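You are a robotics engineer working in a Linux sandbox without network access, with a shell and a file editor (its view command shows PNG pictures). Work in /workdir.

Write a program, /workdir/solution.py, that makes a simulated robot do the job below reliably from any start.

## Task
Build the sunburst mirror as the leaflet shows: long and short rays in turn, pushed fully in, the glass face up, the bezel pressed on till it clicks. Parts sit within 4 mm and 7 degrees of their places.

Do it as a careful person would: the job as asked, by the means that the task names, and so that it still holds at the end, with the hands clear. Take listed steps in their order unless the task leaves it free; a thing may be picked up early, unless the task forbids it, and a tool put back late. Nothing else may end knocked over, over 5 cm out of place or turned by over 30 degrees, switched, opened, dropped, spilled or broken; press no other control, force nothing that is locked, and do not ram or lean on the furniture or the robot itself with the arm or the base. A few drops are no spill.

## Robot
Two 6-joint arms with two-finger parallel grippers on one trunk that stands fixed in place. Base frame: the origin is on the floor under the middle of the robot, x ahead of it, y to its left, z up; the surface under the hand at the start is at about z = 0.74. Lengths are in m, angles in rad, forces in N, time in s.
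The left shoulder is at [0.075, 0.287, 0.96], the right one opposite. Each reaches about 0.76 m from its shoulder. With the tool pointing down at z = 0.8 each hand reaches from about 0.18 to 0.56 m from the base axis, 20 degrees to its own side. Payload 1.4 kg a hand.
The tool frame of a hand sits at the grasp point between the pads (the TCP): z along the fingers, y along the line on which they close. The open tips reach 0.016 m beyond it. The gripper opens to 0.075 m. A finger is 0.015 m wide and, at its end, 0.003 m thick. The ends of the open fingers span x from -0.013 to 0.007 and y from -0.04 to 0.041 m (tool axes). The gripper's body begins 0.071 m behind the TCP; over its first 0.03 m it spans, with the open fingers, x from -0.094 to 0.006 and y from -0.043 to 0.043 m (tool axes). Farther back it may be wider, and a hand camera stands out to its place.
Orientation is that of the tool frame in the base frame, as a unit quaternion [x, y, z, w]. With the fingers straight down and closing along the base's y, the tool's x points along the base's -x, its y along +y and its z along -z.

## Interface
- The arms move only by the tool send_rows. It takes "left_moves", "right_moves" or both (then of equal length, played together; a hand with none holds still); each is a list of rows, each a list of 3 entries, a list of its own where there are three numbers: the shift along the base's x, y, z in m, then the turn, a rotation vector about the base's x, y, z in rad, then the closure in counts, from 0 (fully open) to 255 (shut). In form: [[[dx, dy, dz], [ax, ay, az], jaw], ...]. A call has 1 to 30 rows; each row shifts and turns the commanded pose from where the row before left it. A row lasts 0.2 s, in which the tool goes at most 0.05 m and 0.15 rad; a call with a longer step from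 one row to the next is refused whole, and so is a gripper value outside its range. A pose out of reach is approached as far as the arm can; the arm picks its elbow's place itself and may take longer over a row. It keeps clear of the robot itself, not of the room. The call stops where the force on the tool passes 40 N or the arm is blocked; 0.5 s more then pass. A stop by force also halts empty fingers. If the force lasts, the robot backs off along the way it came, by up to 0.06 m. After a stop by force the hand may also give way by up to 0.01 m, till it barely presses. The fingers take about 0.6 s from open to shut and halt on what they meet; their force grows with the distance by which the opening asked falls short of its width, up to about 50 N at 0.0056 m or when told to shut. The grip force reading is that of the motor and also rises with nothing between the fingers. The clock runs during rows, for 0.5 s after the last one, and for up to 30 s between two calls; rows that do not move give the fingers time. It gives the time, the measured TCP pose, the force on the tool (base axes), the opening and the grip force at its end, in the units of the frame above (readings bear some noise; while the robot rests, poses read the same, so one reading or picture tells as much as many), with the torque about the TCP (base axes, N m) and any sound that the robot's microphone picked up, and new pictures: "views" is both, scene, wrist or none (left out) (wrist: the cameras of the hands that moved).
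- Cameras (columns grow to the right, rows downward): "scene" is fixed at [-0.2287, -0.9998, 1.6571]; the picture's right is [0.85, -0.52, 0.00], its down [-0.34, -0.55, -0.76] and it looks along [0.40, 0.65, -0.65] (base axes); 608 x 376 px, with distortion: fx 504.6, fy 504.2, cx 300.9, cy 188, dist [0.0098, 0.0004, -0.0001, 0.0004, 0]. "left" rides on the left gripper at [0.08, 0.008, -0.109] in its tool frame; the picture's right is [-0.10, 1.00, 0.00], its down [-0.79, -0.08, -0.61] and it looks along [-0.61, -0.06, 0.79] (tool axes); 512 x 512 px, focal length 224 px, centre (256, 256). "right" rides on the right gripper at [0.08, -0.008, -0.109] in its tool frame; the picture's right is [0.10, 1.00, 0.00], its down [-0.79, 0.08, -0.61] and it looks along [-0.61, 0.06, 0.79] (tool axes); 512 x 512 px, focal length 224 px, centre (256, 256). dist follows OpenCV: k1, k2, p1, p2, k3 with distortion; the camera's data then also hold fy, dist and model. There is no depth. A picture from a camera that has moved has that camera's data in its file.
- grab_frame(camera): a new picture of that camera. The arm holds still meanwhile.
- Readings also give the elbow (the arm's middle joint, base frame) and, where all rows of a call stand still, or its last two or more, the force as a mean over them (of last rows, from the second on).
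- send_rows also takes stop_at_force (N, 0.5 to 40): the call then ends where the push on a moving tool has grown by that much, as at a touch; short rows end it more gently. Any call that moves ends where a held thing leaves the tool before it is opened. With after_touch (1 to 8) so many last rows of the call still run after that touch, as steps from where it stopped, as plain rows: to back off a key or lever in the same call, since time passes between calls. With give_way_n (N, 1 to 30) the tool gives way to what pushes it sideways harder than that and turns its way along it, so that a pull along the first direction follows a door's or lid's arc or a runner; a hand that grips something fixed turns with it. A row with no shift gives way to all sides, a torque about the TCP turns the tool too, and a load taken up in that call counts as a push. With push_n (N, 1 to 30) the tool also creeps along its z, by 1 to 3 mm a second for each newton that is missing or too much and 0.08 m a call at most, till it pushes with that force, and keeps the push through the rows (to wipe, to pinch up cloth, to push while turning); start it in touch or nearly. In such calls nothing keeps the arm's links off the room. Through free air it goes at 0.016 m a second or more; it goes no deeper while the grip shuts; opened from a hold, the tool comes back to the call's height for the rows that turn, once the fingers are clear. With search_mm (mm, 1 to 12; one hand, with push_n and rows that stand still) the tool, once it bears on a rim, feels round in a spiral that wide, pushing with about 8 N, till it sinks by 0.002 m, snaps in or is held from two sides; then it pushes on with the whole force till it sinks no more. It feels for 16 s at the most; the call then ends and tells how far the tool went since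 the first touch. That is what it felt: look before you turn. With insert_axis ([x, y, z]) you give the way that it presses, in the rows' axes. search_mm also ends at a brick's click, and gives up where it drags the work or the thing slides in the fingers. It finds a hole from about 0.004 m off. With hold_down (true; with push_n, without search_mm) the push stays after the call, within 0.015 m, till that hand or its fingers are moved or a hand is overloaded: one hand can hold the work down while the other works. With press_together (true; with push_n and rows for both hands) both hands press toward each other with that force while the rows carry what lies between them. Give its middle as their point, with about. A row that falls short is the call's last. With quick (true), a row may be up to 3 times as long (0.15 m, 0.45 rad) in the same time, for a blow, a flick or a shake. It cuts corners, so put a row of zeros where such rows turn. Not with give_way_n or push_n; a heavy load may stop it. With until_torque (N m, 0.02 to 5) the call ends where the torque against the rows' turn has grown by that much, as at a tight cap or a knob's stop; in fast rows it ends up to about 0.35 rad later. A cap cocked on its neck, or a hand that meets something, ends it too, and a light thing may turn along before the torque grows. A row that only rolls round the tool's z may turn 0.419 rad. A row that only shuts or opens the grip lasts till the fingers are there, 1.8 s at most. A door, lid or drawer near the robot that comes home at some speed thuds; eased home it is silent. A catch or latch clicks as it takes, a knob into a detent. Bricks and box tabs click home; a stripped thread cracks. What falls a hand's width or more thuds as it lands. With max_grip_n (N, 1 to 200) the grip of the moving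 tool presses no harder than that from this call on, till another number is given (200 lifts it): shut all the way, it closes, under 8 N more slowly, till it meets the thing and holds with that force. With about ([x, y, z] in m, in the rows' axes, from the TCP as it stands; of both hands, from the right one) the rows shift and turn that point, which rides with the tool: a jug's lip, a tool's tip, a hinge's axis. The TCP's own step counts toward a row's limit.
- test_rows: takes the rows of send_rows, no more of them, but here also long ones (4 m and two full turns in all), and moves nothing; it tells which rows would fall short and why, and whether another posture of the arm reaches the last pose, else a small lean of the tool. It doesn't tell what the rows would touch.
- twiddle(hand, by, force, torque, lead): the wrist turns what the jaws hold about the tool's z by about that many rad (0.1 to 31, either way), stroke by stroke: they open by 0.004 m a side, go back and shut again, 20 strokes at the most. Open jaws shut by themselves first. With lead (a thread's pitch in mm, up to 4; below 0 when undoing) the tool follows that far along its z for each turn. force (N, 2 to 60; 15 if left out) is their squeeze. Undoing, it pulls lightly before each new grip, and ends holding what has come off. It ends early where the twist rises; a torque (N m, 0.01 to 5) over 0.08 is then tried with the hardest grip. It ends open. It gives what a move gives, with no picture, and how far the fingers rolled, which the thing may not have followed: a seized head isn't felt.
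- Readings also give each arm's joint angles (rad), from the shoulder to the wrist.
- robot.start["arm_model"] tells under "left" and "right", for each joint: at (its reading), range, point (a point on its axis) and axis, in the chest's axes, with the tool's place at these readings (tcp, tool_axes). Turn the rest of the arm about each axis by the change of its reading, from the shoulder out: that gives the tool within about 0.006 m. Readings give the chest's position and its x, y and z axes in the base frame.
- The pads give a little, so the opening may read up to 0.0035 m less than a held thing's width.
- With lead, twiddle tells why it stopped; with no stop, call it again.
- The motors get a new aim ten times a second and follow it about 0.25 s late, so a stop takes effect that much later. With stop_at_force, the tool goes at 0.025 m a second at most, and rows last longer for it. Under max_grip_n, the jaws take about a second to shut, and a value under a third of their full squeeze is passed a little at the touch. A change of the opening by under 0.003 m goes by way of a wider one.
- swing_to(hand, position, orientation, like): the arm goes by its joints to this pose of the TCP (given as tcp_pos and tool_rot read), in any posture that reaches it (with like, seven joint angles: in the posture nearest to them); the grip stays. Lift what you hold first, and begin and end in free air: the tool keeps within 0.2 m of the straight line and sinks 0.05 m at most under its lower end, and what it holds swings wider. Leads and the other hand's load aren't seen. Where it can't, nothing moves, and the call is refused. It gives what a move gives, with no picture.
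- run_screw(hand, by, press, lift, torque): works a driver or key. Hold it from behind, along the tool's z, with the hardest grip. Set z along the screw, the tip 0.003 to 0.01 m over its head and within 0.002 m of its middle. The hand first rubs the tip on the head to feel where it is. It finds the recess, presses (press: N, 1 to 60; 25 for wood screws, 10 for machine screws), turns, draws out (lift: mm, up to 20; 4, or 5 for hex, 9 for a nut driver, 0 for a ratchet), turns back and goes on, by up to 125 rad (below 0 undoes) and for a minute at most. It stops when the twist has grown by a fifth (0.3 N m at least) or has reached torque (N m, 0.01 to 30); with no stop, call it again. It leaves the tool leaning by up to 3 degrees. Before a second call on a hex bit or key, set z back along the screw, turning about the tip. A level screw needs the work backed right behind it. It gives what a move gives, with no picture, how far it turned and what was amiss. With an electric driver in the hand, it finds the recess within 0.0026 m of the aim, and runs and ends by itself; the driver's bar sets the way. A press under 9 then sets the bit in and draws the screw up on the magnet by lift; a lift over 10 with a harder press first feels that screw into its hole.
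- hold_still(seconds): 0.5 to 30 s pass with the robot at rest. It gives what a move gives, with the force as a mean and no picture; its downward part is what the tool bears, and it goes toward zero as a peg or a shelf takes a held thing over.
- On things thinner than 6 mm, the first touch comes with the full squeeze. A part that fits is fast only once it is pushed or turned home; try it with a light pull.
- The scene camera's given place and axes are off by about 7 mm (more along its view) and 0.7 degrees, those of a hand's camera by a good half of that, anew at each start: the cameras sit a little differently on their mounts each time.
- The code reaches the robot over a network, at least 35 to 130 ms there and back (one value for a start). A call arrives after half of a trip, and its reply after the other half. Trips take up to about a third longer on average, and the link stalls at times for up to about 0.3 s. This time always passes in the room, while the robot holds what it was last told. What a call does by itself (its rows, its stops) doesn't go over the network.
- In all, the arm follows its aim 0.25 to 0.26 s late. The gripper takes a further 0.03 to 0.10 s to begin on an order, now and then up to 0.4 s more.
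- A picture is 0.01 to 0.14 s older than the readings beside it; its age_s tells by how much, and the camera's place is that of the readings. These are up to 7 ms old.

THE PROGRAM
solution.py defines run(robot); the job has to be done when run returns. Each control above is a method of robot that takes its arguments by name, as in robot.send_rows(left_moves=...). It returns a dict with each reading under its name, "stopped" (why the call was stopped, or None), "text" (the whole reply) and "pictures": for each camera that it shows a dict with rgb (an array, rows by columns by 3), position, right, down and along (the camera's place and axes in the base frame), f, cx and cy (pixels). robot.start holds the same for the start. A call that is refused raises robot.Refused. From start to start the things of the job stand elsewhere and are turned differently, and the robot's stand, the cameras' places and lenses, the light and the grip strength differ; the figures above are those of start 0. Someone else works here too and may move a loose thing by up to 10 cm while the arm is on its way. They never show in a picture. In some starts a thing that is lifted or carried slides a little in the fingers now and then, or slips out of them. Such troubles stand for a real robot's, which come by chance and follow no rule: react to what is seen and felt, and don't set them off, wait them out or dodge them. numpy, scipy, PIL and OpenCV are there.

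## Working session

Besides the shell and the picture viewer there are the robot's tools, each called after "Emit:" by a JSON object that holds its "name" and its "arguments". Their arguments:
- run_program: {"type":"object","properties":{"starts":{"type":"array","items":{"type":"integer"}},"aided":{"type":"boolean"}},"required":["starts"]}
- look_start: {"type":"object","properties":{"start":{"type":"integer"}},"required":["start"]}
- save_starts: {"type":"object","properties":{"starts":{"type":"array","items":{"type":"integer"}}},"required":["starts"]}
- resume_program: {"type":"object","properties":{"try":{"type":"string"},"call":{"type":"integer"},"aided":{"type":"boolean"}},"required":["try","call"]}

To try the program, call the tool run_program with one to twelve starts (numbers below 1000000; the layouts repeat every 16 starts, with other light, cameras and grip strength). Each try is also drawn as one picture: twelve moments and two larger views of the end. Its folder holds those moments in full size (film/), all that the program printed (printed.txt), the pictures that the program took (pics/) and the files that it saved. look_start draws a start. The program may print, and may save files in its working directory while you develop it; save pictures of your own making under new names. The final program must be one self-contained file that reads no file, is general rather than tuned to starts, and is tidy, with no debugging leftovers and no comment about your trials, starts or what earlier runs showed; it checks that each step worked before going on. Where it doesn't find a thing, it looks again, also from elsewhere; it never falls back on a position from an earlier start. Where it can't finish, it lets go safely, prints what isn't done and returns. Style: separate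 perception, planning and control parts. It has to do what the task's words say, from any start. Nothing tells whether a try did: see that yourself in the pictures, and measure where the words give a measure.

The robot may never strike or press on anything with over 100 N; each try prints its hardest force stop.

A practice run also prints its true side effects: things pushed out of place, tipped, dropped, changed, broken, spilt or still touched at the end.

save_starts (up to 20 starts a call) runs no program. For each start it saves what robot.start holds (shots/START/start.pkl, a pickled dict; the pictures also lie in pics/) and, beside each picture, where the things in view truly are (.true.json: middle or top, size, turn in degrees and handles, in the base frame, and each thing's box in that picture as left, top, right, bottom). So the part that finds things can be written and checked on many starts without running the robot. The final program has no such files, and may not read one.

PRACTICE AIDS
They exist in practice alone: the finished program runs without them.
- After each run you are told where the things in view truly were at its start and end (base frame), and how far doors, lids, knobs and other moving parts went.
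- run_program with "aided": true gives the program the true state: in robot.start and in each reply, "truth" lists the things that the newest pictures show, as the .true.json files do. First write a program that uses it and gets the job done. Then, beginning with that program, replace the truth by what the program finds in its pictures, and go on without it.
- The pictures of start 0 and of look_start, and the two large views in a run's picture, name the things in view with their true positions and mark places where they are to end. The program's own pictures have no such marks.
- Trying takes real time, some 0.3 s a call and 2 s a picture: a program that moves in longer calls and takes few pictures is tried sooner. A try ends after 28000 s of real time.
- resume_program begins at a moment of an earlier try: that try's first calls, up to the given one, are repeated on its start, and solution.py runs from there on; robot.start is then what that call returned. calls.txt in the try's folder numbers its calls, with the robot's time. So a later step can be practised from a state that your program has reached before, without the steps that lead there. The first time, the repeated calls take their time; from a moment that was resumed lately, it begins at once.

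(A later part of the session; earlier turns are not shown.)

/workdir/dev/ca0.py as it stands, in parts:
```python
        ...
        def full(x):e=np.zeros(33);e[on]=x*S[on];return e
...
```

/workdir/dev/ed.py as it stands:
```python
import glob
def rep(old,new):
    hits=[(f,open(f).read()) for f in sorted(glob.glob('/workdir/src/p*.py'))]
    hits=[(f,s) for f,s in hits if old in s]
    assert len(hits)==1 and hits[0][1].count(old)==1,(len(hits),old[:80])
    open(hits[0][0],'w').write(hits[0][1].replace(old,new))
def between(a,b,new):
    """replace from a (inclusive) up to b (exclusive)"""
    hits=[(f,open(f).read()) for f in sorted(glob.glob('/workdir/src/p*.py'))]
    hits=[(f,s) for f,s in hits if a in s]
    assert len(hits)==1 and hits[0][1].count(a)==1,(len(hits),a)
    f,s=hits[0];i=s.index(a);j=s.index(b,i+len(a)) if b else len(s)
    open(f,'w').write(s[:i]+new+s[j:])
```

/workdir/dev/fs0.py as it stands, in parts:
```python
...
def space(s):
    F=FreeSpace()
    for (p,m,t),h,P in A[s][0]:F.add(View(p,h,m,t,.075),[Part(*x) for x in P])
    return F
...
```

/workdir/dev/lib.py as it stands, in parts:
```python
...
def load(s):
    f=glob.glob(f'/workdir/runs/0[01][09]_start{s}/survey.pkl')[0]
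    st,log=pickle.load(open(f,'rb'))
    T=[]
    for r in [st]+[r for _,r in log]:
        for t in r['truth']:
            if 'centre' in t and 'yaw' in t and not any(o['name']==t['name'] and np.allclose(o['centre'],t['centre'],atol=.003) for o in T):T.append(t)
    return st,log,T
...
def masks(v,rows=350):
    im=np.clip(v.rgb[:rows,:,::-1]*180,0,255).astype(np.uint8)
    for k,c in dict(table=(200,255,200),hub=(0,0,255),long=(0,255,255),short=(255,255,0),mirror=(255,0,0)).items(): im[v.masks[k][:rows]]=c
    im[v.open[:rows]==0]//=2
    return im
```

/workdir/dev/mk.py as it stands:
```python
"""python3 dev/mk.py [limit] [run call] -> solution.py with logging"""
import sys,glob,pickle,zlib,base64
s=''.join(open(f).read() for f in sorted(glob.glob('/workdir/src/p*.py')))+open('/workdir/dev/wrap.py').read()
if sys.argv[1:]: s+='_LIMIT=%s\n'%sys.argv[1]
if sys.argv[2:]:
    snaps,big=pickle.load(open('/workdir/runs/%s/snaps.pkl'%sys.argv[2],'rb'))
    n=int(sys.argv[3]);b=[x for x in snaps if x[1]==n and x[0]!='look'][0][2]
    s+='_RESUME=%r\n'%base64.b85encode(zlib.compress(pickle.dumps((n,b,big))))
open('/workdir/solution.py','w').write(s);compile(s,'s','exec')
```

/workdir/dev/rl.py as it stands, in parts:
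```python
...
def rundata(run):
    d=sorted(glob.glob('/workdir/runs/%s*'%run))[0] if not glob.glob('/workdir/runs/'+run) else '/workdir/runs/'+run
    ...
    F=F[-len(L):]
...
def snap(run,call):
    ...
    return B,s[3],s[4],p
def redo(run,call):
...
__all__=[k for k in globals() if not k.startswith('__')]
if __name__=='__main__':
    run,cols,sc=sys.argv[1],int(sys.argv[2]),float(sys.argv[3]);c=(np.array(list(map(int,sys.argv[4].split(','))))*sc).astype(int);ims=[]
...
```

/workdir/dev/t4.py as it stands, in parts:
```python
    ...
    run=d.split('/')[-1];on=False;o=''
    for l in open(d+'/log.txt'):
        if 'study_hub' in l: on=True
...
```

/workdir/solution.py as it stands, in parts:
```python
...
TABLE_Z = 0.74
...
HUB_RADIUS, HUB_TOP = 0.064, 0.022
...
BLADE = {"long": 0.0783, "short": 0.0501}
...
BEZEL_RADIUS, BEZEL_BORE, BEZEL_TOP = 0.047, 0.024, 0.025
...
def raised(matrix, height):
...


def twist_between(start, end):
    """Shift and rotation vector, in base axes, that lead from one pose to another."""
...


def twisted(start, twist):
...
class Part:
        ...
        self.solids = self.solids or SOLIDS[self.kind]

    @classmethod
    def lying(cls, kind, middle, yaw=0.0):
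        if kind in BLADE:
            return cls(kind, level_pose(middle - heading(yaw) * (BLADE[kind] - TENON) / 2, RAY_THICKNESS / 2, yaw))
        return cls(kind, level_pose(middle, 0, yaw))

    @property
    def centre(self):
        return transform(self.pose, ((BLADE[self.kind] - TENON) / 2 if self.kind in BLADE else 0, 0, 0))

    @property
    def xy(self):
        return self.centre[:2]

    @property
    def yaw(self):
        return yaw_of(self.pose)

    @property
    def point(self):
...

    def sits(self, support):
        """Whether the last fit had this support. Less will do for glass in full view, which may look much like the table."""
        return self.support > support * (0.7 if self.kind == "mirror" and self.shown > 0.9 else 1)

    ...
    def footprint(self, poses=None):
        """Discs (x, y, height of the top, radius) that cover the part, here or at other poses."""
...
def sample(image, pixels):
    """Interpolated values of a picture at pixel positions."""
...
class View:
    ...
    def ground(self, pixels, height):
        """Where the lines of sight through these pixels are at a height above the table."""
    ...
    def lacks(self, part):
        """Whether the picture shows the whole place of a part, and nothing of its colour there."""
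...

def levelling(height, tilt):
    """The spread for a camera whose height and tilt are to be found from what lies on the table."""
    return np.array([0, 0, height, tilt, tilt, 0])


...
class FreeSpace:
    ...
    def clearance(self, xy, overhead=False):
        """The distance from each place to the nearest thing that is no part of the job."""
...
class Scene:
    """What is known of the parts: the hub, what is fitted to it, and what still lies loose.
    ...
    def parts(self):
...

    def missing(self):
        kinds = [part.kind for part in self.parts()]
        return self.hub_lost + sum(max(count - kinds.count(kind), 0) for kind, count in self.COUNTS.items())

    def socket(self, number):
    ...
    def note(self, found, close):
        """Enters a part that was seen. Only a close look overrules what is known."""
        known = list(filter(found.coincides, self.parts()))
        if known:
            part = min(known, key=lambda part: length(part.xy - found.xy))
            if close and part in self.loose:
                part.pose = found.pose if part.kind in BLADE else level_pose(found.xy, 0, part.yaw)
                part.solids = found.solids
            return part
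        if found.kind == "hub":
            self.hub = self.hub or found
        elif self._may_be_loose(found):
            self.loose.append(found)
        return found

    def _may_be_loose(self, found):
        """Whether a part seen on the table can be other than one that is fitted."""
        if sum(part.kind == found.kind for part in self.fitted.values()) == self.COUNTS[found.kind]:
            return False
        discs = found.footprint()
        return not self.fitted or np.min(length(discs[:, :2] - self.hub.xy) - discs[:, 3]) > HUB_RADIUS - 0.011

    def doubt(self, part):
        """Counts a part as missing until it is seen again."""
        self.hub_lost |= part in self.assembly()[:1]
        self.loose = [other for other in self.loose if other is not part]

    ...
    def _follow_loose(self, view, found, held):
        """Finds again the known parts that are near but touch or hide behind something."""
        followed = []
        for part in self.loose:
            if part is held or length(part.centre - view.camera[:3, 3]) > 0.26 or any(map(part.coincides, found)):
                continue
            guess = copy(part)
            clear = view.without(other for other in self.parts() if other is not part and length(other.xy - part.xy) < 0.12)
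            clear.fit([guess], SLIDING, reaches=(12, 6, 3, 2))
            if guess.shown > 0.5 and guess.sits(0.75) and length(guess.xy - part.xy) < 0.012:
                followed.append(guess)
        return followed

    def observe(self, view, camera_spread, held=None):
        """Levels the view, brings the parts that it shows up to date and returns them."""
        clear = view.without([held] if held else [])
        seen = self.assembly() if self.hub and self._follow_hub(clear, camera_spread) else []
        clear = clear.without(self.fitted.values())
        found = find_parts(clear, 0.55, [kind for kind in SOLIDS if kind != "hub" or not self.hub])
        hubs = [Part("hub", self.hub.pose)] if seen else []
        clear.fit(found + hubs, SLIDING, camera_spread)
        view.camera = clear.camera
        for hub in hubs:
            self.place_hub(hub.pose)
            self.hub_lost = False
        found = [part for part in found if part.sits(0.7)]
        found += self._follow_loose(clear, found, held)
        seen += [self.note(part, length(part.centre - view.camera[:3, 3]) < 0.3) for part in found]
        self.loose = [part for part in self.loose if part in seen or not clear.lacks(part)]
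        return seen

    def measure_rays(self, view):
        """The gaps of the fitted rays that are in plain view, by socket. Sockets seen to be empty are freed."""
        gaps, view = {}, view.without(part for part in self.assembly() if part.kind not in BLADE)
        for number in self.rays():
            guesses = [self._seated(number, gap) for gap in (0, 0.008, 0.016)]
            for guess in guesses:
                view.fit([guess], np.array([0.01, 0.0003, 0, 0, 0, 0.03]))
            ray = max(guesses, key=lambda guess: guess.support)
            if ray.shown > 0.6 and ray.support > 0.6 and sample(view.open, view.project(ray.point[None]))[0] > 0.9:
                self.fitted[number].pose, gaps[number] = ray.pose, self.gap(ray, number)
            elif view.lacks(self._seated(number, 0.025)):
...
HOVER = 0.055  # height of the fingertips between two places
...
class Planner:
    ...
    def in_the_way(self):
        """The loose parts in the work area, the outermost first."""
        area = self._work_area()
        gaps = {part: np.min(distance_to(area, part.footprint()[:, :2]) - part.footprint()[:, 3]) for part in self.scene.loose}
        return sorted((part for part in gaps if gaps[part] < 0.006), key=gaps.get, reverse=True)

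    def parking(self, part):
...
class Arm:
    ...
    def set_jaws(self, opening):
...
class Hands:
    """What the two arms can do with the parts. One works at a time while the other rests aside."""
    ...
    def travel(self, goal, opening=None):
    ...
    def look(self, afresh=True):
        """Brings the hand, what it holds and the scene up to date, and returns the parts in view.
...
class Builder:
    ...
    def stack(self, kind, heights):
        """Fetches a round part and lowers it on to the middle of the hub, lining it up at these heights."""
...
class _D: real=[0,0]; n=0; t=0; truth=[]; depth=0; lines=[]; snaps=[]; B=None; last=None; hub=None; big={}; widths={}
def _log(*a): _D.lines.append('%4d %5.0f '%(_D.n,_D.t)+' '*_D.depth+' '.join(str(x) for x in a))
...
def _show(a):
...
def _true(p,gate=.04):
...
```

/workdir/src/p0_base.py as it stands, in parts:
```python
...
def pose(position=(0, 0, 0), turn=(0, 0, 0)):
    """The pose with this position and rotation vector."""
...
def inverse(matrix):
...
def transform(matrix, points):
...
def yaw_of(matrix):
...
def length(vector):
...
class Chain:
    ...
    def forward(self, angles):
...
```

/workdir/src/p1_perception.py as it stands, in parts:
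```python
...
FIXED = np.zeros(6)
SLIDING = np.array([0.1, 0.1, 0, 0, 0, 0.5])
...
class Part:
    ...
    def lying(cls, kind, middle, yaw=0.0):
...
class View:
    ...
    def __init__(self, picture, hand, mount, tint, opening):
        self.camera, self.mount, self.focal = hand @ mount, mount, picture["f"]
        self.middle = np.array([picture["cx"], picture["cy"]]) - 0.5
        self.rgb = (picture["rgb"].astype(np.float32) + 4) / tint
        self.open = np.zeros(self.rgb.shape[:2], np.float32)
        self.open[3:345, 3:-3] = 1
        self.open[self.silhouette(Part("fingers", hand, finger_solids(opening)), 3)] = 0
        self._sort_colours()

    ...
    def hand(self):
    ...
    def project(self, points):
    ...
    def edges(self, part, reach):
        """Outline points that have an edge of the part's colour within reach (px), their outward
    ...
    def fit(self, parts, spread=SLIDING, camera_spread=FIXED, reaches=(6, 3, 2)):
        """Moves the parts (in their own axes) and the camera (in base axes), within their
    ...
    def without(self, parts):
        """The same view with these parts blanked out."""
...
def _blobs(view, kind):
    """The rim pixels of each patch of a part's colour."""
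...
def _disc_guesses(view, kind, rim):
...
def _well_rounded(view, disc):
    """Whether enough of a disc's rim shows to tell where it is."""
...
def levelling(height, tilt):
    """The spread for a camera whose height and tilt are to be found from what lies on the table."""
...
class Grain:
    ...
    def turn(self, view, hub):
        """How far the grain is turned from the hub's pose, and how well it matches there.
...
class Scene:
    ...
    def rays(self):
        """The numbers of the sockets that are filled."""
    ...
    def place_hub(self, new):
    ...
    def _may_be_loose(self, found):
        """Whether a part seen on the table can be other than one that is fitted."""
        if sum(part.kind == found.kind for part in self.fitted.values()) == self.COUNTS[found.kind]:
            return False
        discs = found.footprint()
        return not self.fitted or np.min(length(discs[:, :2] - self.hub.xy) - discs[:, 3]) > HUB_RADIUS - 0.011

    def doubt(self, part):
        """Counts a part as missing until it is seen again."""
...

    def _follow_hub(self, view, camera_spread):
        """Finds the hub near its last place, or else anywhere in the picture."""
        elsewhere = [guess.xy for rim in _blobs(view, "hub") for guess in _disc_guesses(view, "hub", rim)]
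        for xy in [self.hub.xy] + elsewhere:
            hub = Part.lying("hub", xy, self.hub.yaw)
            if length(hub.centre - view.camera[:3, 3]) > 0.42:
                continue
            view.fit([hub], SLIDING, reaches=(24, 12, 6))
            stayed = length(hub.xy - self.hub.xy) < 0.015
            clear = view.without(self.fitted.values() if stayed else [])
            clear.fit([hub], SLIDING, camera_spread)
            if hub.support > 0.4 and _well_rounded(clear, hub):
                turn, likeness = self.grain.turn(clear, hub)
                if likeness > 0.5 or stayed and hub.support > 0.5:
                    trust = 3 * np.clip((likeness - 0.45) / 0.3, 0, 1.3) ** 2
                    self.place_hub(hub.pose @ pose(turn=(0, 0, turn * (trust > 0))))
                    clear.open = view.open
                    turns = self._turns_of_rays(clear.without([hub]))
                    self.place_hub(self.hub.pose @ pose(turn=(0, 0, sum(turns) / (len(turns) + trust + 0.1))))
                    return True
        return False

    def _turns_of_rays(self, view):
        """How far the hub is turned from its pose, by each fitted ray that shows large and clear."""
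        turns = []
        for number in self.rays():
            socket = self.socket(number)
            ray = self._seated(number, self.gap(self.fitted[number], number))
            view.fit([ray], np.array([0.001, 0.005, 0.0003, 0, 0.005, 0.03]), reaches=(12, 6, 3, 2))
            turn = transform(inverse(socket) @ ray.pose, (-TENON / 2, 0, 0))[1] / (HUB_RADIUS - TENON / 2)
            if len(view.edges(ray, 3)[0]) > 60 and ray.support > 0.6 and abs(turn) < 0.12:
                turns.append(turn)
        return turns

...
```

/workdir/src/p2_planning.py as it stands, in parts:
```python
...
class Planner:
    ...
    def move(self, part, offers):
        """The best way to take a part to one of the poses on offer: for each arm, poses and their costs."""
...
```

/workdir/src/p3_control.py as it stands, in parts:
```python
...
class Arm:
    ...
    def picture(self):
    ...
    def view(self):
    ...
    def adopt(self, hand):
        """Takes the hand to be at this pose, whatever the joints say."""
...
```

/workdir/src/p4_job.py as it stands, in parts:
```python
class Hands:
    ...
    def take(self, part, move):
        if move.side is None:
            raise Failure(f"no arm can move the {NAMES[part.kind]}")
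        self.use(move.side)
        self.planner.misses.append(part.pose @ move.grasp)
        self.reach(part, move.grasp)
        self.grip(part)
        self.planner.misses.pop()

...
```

View /workdir/dev/m.jpg

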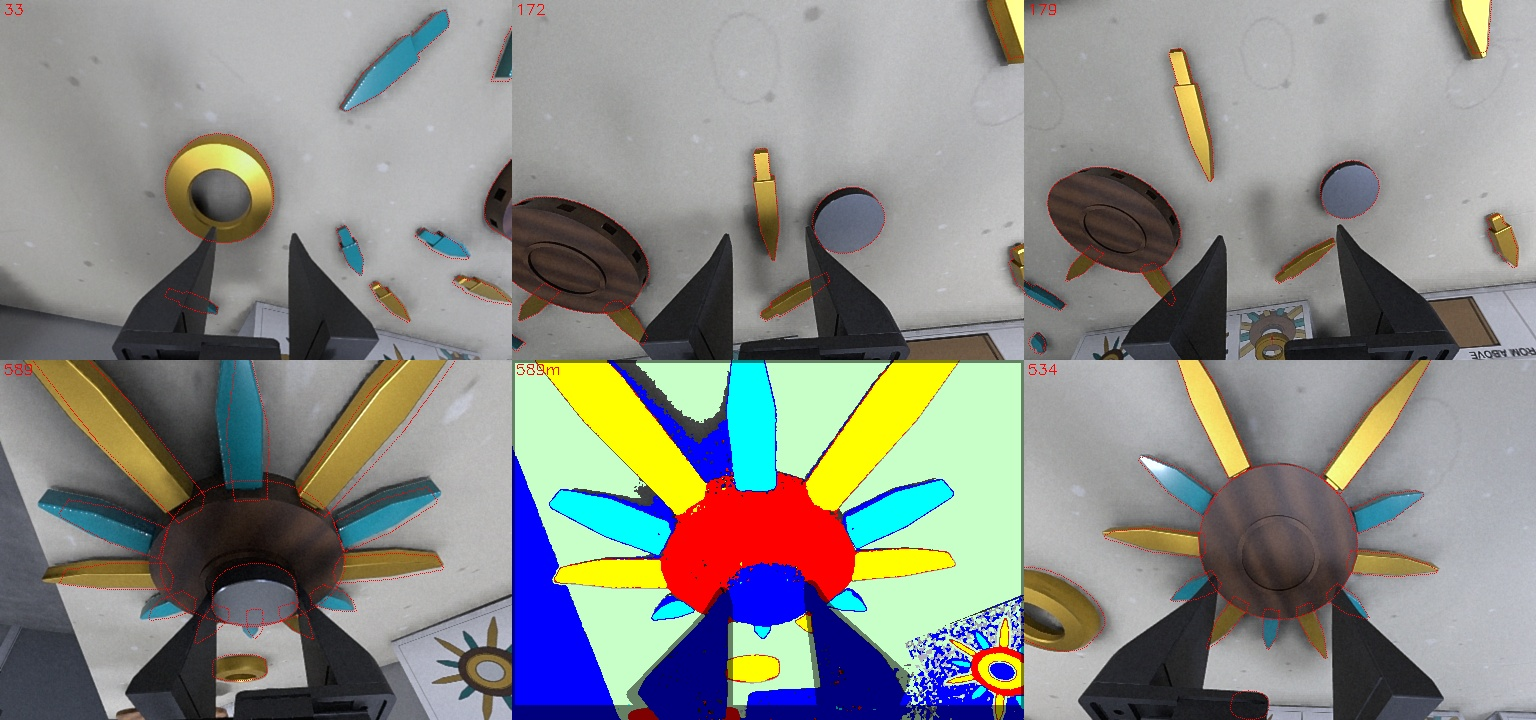

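```bash
cd /workdir/dev; cat > t6.py <<'E'
from rl import *
def prep(run,n):
    B,T,args,p=snap(run,n);arm=B.hands.arm
    if not args[0] or args[0][0]: arm.adopt(arm.chain.forward(arm.angles))
    return B,arm.view()
if __name__=='__main__':
  for a in sys.argv[1:]:
    run,n=a.split(':');B,v=prep(run,int(n));sc=B.scene;v=v.without([B.hands.arm.held] if B.hands.arm.held else []);hub=Part.lying('hub',sc.hub.xy,sc.hub.yaw)
    v.fit([hub],SLIDING,reaches=(24,12,6));print((hub.xy-sc.hub.xy)*1e3);c=v.without(sc.fitted.values());c.fit([hub],SLIDING,levelling(.002,.002))
    sp=c.edges(hub,3)[0][:,:2]-hub.xy;sp/=length(sp)[:,None]
    print(run,(hub.xy-sc.hub.xy)*1e3,hub.support,hub.shown,len(sp),np.linalg.eigvalsh(sp.T@sp)/len(sp),sc.grain.turn(c,hub))
    print(v.project(transform(v.hand,[(-.006,0,.087),(-.012,0,.08),(-.006,0,.075),(-.006,0,.07),(-.006,0,.06)])))
E
python3 t6.py 038_start92:589 038_start95:534 038_start86:33
```

```text
[-3.92 -2.47]
038_start92 [-2.58 -1.56] 0.14123538878213618 0.18702290076335878 13 [0.31 0.69] (np.float64(0.029985656841895914), np.float64(0.7574794314221633))
[[251.63 347.49]
 [250.09 321.38]
 [252.01 320.03]
 [252.15 310.2 ]
 [252.39 292.8 ]]
[ 1.5  -1.49]
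038_start95 [ 1.34 -1.41] 0.8828586151208544 0.3943089430894309 92 [0.34 0.66] (np.float64(0.002867754348110818), np.float64(0.8446097022640099))
[[250.2  353.09]
 [252.23 323.19]
 [250.9  321.43]
 [251.14 310.31]
 [251.57 290.91]]
[-7.27 -3.36]
038_start86 [-5.48 -1.6 ] 0.7991248104509608 0.16387959866220736 47 [0.19 0.81] (np.float64(0.05662471940897973), np.float64(0.14574226257655995))
[[253.43 355.98]
 [255.09 328.46]
 [253.61 326.55]
 [253.68 316.09]
 [253.79 297.67]]
```

```bash
cd /workdir/dev; cat > hb.py <<'E'
"""python3 hb.py tag runs... : hub following on all saved looks"""
from t6 import *
out={}
for run in sys.argv[2:]:
    L,_=rundata(run)
    for n in list(L)[::2]+[k for k in L if k>560]:
        if (run,n) in out: continue
        B,v=prep(run,n);sc=B.scene;arm=B.hands.arm
        if length(arm.hand[:2,3]-sc.hub.xy)>.13: continue
        v=v.without([arm.held] if arm.held else []);old=sc.hub.xy;ok=sc._follow_hub(v,levelling(.002,.002));c=v.without(sc.fitted.values());h=Part('hub',sc.hub.pose);k=len(c.edges(h,3)[0])
        out[run,n]=(ok,len(sc.rays()),arm.held.kind if arm.held else '-',h.support,k,*transform(inverse(v.hand),sc.hub.centre),yaw_of(inverse(v.hand)@sc.hub.pose),length(old-sc.hub.xy))
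pickle.dump(out,open('hb_%s.pkl'%sys.argv[1],'wb'))
E
(time python3 hb.py a1 038_start92 038_start90 036_start75) 2>&1 | grep real & python3 hb.py a2 038_start85 038_start93 036_start79; wait
cat > e4.py <<'E'
from ed import *
rep("self.open[3:345, 3:-3] = 1","self.open[3:322, 3:-3] = 1")
between('''    def _follow_hub(self''','''    def _turns_of_rays''','''    def _hub_guesses(self, view):
        """Where the hub may be: where its rays say, near its last place, or anywhere in the picture."""
        if len(self.rays()) > 3:
            moved = view.without([self.hub])
            moved.fit([copy(self.fitted[number]) for number in self.rays()], FIXED, SLIDING / 10, (24, 12, 6, 3))
            yield Part("hub", view.camera @ inverse(moved.camera) @ self.hub.pose)
        for guess in [self.hub] + [guess for rim in _blobs(view, "hub") for guess in _disc_guesses(view, "hub", rim)]:
            hub = Part.lying("hub", guess.xy, self.hub.yaw)
            view.fit([hub], SLIDING, reaches=(24, 12, 6))
            yield hub

    def _follow_hub(self, view, camera_spread):
        """Brings the hub's pose up to date. Returns whether the picture shows it."""
        for hub in self._hub_guesses(view):
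            if length(hub.centre - view.camera[:3, 3]) > 0.42:
                continue
            change = hub.pose @ inverse(self.hub.pose)
            clear = view.without(Part(part.kind, change @ part.pose, part.solids) for part in self.fitted.values())
            clear.fit([hub], SLIDING, camera_spread)
            if hub.support > 0.4 and _well_rounded(clear, hub):
                turn, likeness = self.grain.turn(clear, hub)
                stayed = length(hub.xy - self.hub.xy) < 0.015
                if likeness > 0.5 or (hub.support > 0.5 if stayed else hub.support > 0.8 and hub.shown > 0.5):
                    trust = 3 * np.clip((likeness - 0.45) / 0.3, 0, 1.3) ** 2
                    self.place_hub(hub.pose @ pose(turn=(0, 0, turn * (trust > 0))))
                    clear.open = view.open
                    turns = self._turns_of_rays(clear.without([hub]))
                    self.place_hub(self.hub.pose @ pose(turn=(0, 0, sum(turns) / (len(turns) + trust + 0.1))))
                    return True
        return False

''')
rep('''        """Whether a part seen on the table can be other than one that is fitted."""
        if sum(part.kind == found.kind for part in self.fitted.values()) == self.COUNTS[found.kind]:
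            return False
''','''        """Whether a part seen on the table can be other than one that is fitted. One too many has to be seen clearly."""
        wanted = self.COUNTS[found.kind] - sum(part.kind == found.kind for part in self.fitted.values())
        if not wanted or found.support < 0.7 and sum(part.kind == found.kind for part in self.loose) >= wanted:
            return False
''')
rep('''        if move.side is None:
''','''        if move.side is None:
            self.scene.doubt(part)
''')
E
python3 e4.py; python3 hb.py b1 038_start92 038_start90 036_start75 & python3 hb.py b2 038_start85 038_start93 036_start79; wait
cat > hc.py <<'E'
import pickle,sys,numpy as np
np.set_printoptions(suppress=True,precision=2,linewidth=160)
ld=lambda t:{**pickle.load(open('hb_%s1.pkl'%t,'rb')),**pickle.load(open('hb_%s2.pkl'%t,'rb'))}
a,b=ld(sys.argv[1]),ld(sys.argv[2])
print(len(a),[k for k in a if not a[k][0]],[k for k in b if not b[k][0]])
for name,f in (('few',lambda r:r[1]<4),('free',lambda r:r[1]>=4 and r[2]=='-'),('ray',lambda r:r[1]>=4 and r[2] in('long','short')),('disc',lambda r:r[2] in('mirror','bezel'))):
    K=[k for k in a if f(a[k]) and a[k][0] and b[k][0]];A=np.array([a[k][3:] for k in K]);B=np.array([b[k][3:] for k in K]);d=np.abs(A-B)[:,2:6]*(1e3,1e3,1e3,57.3)
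    print(name,len(K),'sup',np.percentile(A[:,0],[0,5,50]),np.percentile(B[:,0],[0,5,50]),'n',np.percentile(A[:,1],[0,5,50]),np.percentile(B[:,1],[0,5,50]),'diff',np.percentile(d,[50,95,100],axis=0).T.ravel(),K[d.max(1).argmax()])
E
python3 hc.py a b
```

```text
real	0m0.882sTraceback (most recent call last):
  File "/workdir/dev/hb.py", line 8, in <module>
    B,v=prep(run,n);sc=B.scene;arm=B.hands.arm
        ~~~~^^^^^^^
  File "/workdir/dev/t6.py", line 4, in prep
    if not args[0] or args[0][0]: arm.adopt(arm.chain.forward(arm.angles))
           ~~~~^^^
TypeError: 'NoneType' object is not subscriptable
Traceback (most recent call last):
  File "/workdir/dev/hb.py", line 8, in <module>
    B,v=prep(run,n);sc=B.scene;arm=B.hands.arm
        ~~~~^^^^^^^
  File "/workdir/dev/t6.py", line 4, in prep
    if not args[0] or args[0][0]: arm.adopt(arm.chain.forward(arm.angles))
           ~~~~^^^
TypeError: 'NoneType' object is not subscriptable
Traceback (most recent call last):
  File "/workdir/dev/hb.py", line 8, in <module>
    B,v=prep(run,n);sc=B.scene;arm=B.hands.arm
        ~~~~^^^^^^^
  File "/workdir/dev/t6.py", line 4, in prep
    if not args[0] or args[0][0]: arm.adopt(arm.chain.forward(arm.angles))
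           ~~~~^^^
TypeError: 'NoneType' object is not subscriptable
Traceback (most recent call last):
  File "/workdir/dev/hc.py", line 4, in <module>
    a,b=ld(sys.argv[1]),ld(sys.argv[2])
        ~~^^^^^^^^^^^^^
  File "/workdir/dev/hc.py", line 3, in <lambda>
    ld=lambda t:{**pickle.load(open('hb_%s1.pkl'%t,'rb')),**pickle.load(open('hb_%s2.pkl'%t,'rb'))}
                               ~~~~^^^^^^^^^^^^^^^^^^^^^
FileNotFoundError: [Errno 2] No such file or directory: 'hb_a1.pkl'
```

```bash
cd /workdir/dev; sed -i 's/if (run,n) in out: continue/if (run,n) in out or n<34: continue/; s/^out={}/import os\nif os.environ.get("OLD"):\n    s=open(os.environ["OLD"]).read();i=s.index("    def _follow_hub");exec("class X:\\n"+s[i:s.index("    def _turns_of_rays")]);Scene._follow_hub=X._follow_hub\nout={}/' hb.py
export OMP_NUM_THREADS=1; O=../runs/038_start80/solution.py
time (OLD=$O python3 hb.py a1 038_start92 038_start90 036_start75 & OLD=$O python3 hb.py a2 038_start85 038_start93 036_start79; wait)
python3 hb.py b1 038_start92 038_start90 036_start75 & python3 hb.py b2 038_start85 038_start93 036_start79; wait; python3 hc.py a b
```

```text
Traceback (most recent call last):
  File "/workdir/dev/hb.py", line 13, in <module>
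    v=v.without([arm.held] if arm.held else []);old=sc.hub.xy;ok=sc._follow_hub(v,levelling(.002,.002));c=v.without(sc.fitted.values());h=Part('hub',sc.hub.pose);k=len(c.edges(h,3)[0])
                                                                 ~~~~~~~~~~~~~~^^^^^^^^^^^^^^^^^^^^^^^^
  File "<string>", line 4, in _follow_hub
NameError: name '_blobs' is not defined
Traceback (most recent call last):
  File "/workdir/dev/hb.py", line 13, in <module>
    v=v.without([arm.held] if arm.held else []);old=sc.hub.xy;ok=sc._follow_hub(v,levelling(.002,.002));c=v.without(sc.fitted.values());h=Part('hub',sc.hub.pose);k=len(c.edges(h,3)[0])
                                                                 ~~~~~~~~~~~~~~^^^^^^^^^^^^^^^^^^^^^^^^
  File "<string>", line 4, in _follow_hub
NameError: name '_blobs' is not defined

real	0m0.967s
user	0m1.435s
sys	0m0.149s
Traceback (most recent call last):
  File "/workdir/dev/hc.py", line 4, in <module>
    a,b=ld(sys.argv[1]),ld(sys.argv[2])
        ~~^^^^^^^^^^^^^
  File "/workdir/dev/hc.py", line 3, in <lambda>
    ld=lambda t:{**pickle.load(open('hb_%s1.pkl'%t,'rb')),**pickle.load(open('hb_%s2.pkl'%t,'rb'))}
                               ~~~~^^^^^^^^^^^^^^^^^^^^^
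FileNotFoundError: [Errno 2] No such file or directory: 'hb_a1.pkl'
```

```bash
cd /workdir/dev; sed -i 's/^from t6 import \*/from rl import *\nfrom t6 import prep/' hb.py
export OMP_NUM_THREADS=1; O=../runs/038_start80/solution.py
time (OLD=$O python3 hb.py a1 038_start92 038_start90 036_start75 & OLD=$O python3 hb.py a2 038_start85 038_start93 036_start79; wait); python3 hc.py a b
```

```text
506 [('038_start92', 372), ('038_start92', 589), ('038_start90', 467), ('036_start75', 389), ('036_start75', 647), ('036_start75', 662), ('038_start85', 593), ('038_start93', 426), ('038_start93', 506), ('038_start93', 566), ('036_start79', 415), ('036_start79', 455), ('036_start79', 580), ('036_start79', 687), ('036_start79', 704), ('036_start79', 725), ('036_start79', 689)] [('038_start92', 372), ('038_start90', 467), ('036_start75', 389), ('036_start75', 662), ('038_start93', 426), ('038_start93', 506), ('038_start93', 566), ('036_start79', 415), ('036_start79', 455), ('036_start79', 580), ('036_start79', 687), ('036_start79', 704), ('036_start79', 689)]
few 113 sup [0.02 0.32 0.9 ] [0.02 0.32 0.9 ] n [ 23.  151.2 228. ] [ 22.  150.6 228. ] diff [0.   0.02 0.07 0.   0.02 0.06 0.   0.   0.05 0.   0.02 0.18] ('036_start79', 182)
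free 143 sup [0.07 0.38 0.73] [0.07 0.38 0.73] n [20.  39.4 75. ] [19.  39.3 74. ] diff [0.04 0.44 1.92 0.02 0.24 0.63 0.   0.02 0.08 0.02 0.12 0.54] ('036_start79', 514)
ray 163 sup [0.   0.17 0.97] [0.   0.18 0.97] n [  0. 103. 163.] [  0.  103.1 163. ] diff [0.01 0.02 0.48 0.   0.02 0.83 0.   0.   0.16 0.01 0.04 0.97] ('038_start90', 293)
disc 70 sup [0.27 0.47 0.64] [0.12 0.4  0.61] n [21.   30.45 43.  ] [27. 31. 44.] diff [0.29 1.09 4.19 0.21 1.16 1.64 0.01 0.05 1.82 0.31 1.29 2.28] ('038_start92', 587)
real	0m37.188s
user	1m11.171s
sys	0m0.477s
```

```bash
cd /workdir/dev; cat > hd.py <<'E'
from rl import *
import os
if os.environ.get("OLD"):
    s=open(os.environ["OLD"]).read();i=s.index("    def _follow_hub");exec("class X:\n"+s[i:s.index("    def _turns_of_rays")]);Scene._follow_hub=X._follow_hub
E={'mirror':[],'bezel':[]};fails=[]
for d in sorted(glob.glob('/workdir/runs/03[68]_*')):
    run=d.split('/')[-1]
    for l in open(d+'/log.txt'):
        if ' look ' in l and (' w56.' in l or ' w2' in l) and 'sup' in l:
            n=int(l.split()[0]);B,T,seen,p=redo(run,n);h=B.hands.arm.held;hub=B.scene.hub
            if h.kind in BLADE or length(h.xy-hub.xy)>.03: continue
            _D.truth=T;a,b=_true(h),_true(hub)
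            if hub not in seen: fails.append((run,n))
            elif a and b: E[h.kind].append([*(h.xy-hub.xy-np.subtract(a['centre'],b['centre'])[:2]),h.centre[2]-a['centre'][2]+a['size'][2]/2])
for k,e in E.items(): e=np.array(e)*1e3;print(k,len(e),'mean',e.mean(0),'sd',e.std(0),'xy',np.percentile(length(e[:,:2]),[50,90,100]))
print(fails)
E
export OMP_NUM_THREADS=1; O=../runs/038_start80/solution.py; OLD=$O python3 hd.py > /tmp/o.txt & python3 hd.py; wait; cat /tmp/o.txt
```

```text
mirror 69 mean [ 1.19 -0.34 -1.43] sd [0.93 1.07 1.03] xy [1.6  2.59 4.6 ]
bezel 125 mean [ 0.03 -0.55 -5.04] sd [0.72 0.74 2.29] xy [0.92 1.76 3.18]
[]
mirror 67 mean [ 1.08 -0.19 -1.4 ] sd [1.08 1.11 1.18] xy [1.63 2.64 4.58]
bezel 125 mean [-0.01 -0.59 -4.99] sd [0.75 0.79 2.32] xy [1.07 1.76 3.38]
[('038_start85', 593), ('038_start92', 589)]
```

```bash
cd /workdir/dev; cat > e5.py <<'E'
from ed import *
rep('''    def sits(self, support):''','''    @property
    def propped(self):
        """Whether it lies on something else, and not flat on the table."""
        return self.centre[2] > Part.lying(self.kind, self.xy).centre[2] + 0.001

    def sits(self, support):''')
rep('''def levelling(height, tilt):''','''def _fullest_place(view, kind, space):
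    """The place over the table, and the yaw, at which a part would cover the most of its colour; and how much."""
    window, grid = (np.stack(np.mgrid[-size:size + 1, -size:size + 1], axis=-1) * 0.002 for size in (27, 120))
    grid = np.dstack([grid + view.camera[:2, 3], np.full(grid.shape[:2], TABLE_Z + 0.018)])
    paint = sample(np.where(view.masks[kind], view.open, -view.open), view.project(grid))
    paint[space.clearance(grid[..., :2]) < 0] = -1
    places = []
    for yaw in np.arange(24 if kind in BLADE else 1) * np.pi / 24:
        discs = Part.lying(kind, np.zeros(2), yaw).footprint()
        spokes = length(window[..., None, :] - discs[:, :2]).min(axis=-1)
        stencil = (spokes < discs[0, 3]) & (spokes >= BEZEL_BORE * (kind == "bezel"))
        cover = cv2.filter2D(paint, -1, stencil / stencil.sum())
        places.append((grid.reshape(-1, 3)[cover.argmax()], yaw, cover.max()))
    return max(places, key=lambda place: place[2])


def find_tangled(view, kind, space):
    """A part that touches or lies on others, in a view in which those of its own colour are blanked out."""
    place, yaw, cover = _fullest_place(view, kind, space)
    guesses = []
    for turn, lift in product((0, np.pi) if kind in BLADE else [0], (0, 0.008, 0.02) if cover > 0.3 else []):
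        height = Part.lying(kind, place[:2]).centre[2] + lift - TABLE_Z
        guess = Part(kind, raised(Part.lying(kind, view.ground(view.project(place[None]), height)[0], yaw + turn).pose, lift))
        freedom = np.array([0, 0, 0.004, 0.08, 0.04 if kind in BLADE else 0.08, 0]) * (lift > 0)
        view.fit([guess], SLIDING + freedom, reaches=(16, 10, 6, 3, 2))
        if guess.shown > 0.4 and guess.support > 0.6 and guess.pose[2, 2] > 0.6 and -0.004 < guess.pose[2, 3] - TABLE_Z < 0.05:
            guesses.append(guess)
    found = sorted(guesses, key=lambda guess: 0.1 * guess.propped - guess.support)[:1]
    for part in found:
        if not part.propped:
            part.pose = Part.lying(kind, part.xy, part.yaw).pose
        elif kind in BLADE:
            part.pose = part.pose @ pose(turn=(-np.arctan2(part.pose[2, 1], part.pose[2, 2]), 0, 0))
    return found


def levelling(height, tilt):''')
rep('''    def missing(self):
        kinds = [part.kind for part in self.parts()]
        return self.hub_lost + sum(max(count - kinds.count(kind), 0) for kind, count in self.COUNTS.items())
''','''    def lack_of(self, kind):
        return max(self.COUNTS[kind] - sum(part.kind == kind for part in self.parts()), 0)

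    def missing(self):
        return self.hub_lost + sum(map(self.lack_of, self.COUNTS))
''')
between('''        """Enters a part that was seen.''','''    def doubt(self''','''        """Enters a part that was seen. Only a close look overrules what is known."""
        known = list(filter(found.coincides, self.loose if found.propped else self.parts()))
        if known:
            part = min(known, key=lambda part: length(part.xy - found.xy))
            if close and part in self.loose:
                part.pose = found.pose @ pose(turn=(0, 0, (part.yaw - found.yaw) * (part.kind not in BLADE)))
                part.solids = found.solids
            return part
        if found.kind == "hub":
            self.hub = self.hub or found
        elif self._may_be_loose(found):
            self.loose.append(found)
        return found

    def _may_be_loose(self, found):
        """Whether a part that is seen can be other than one that is fitted. One too many has to be seen clearly."""
        if not self.lack_of(found.kind) and (found.support < 0.7 or all(part.kind != found.kind for part in self.loose)):
            return False
        discs = found.footprint()
        return found.propped or not self.fitted or np.min(length(discs[:, :2] - self.hub.xy) - discs[:, 3]) > HUB_RADIUS - 0.011

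''')
rep('''            if part is held or length(part.centre - view.camera[:3, 3]) > 0.26 or any(map(part.coincides, found)):
''','''            if part is held or part.propped or length(part.centre - view.camera[:3, 3]) > 0.26 or any(map(part.coincides, found)):
''')
rep('''        self.loose = [part for part in self.loose if part in seen or not clear.lacks(part)]
        return seen
''','''        self.loose = [part for part in self.loose if part in seen or not clear.lacks(part)]
        return seen + ([] if held else self._observe_tangled(view))

    def _observe_tangled(self, view):
        """Looks among the other parts for those that are missing or known to be propped up."""
        seen = []
        for kind in ("long", "short", "mirror", "bezel"):
            propped = [part for part in self.loose if part.kind == kind and part.propped]
            if propped or self.lack_of(kind):
                alike = [part for part in self.parts() if view.masks[part.kind] is view.masks[kind] and part not in propped]
                seen += [self.note(part, close=True) for part in find_tangled(view.without(alike), kind, self.space)]
        return seen
''')
rep('''        """The loose parts in the work area, the outermost first."""
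''','''        """The loose parts that are propped up, then those in the work area, the outermost first."""
''')
rep('''        return sorted((part for part in gaps if gaps[part] < 0.006), key=gaps.get, reverse=True)
''','''        return sorted((part for part in gaps if gaps[part] < 0.006 or part.propped), key=lambda part: -gaps[part] - part.propped)
''')
E
python3 e5.py; cat > inject.py <<'E'

_carry=Hands.carry_over
_rng=np.random.default_rng()
def _carry2(self,target):
    arm=self.arm; part=arm.held; _D.drops=getattr(_D,'drops',{})
    if _D.n-getattr(_D,'dropped',0)>25 and _rng.random()<(0.3 if part.kind in BLADE else 0.9) and _D.drops.get(part.kind,0)<(3 if part.kind in BLADE else 1) and (part.kind in BLADE or len(self.scene.rays())==12):
        _D.drops[part.kind]=_D.drops.get(part.kind,0)+1; _D.dropped=_D.n
        tw=twist_between(part.pose,target); a=_rng.uniform(.3,1); at=twisted(part.pose,a*tw)
        near=min([p for p in self.scene.parts() if p is not part],key=lambda p:length(p.xy-Part(part.kind,at).xy))
        shift=near.xy-Part(part.kind,at).xy+_rng.normal(0,.012,2)
        if part.kind in BLADE: at=pose((*shift*min(1,.08/length(shift)),0))@at
        self.travel(raised(at,TABLE_Z+HOVER-at[2,3])@inverse(arm.in_hand))
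        _log('INJECT drop',_show(part),'on',_show(near)); arm.set_jaws(arm.width+.008); arm.set_jaws(0)
    return _carry(self,target)
Hands.carry_over=_carry2
E
cd ..; python3 dev/mk.py 1200; cat dev/inject.py >> solution.py; cd dev; python3 - <<'E'
from rl import *
t=time.time()
for run,n in (('038_start89',179),('038_start89',68),('038_start86',33)):
    B,T,args,p=snap(run,n);sc=B.scene
    B.hands.look();v=B.hands.view
    for k in ('long','short','mirror','bezel'):
        t=time.time();f=find_tangled(v.without(sc.fitted.values()),k,sc.space);print(n,k,[(_show(q),_show(q.pose),q.propped,round(q.support,2),round(q.shown,2),min(length(q.xy-o.xy) for o in sc.loose if o.kind==k).round(4)) for q in f],round(time.time()-t,2))
B,T,seen,p=redo('038_start84',28);print(B.scene.hub in seen)
E
```

```text
179 long [('long@[417 212]/124', '[433 188 746][124   0   0]', np.False_, np.float64(1.0), np.float64(0.92), np.float64(0.0018))] 0.14
179 short [] 0.1
179 mirror [('mirror@[325 268]/0', '[325 268 740][0 0 0]', np.False_, np.float64(0.96), np.float64(1.0), np.float64(0.0))] 0.03
179 bezel [] 0.01
68 long [('long@[270 7]/99', '[274 -22 746][99  0  0]', np.False_, np.float64(0.97), np.float64(0.76), np.float64(0.0006))] 0.48
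68 short [('short@[331 -242]/-80', '[329 -227 746][-80   0   0]', np.False_, np.float64(0.98), np.float64(0.93), np.float64(0.0))] 0.18
68 mirror [] 0.03
68 bezel [] 0.01
33 long [] 0.24
33 short [('short@[405 29]/87', '[404 14 746][87  0  0]', np.False_, np.float64(0.93), np.float64(1.0), np.float64(0.0026))] 0.17
33 mirror [] 0.01
33 bezel [('bezel@[432 -216]/0', '[432 -216 740][0 0 0]', np.False_, np.float64(1.0), np.float64(0.93), np.float64(0.0005))] 0.04
True
```

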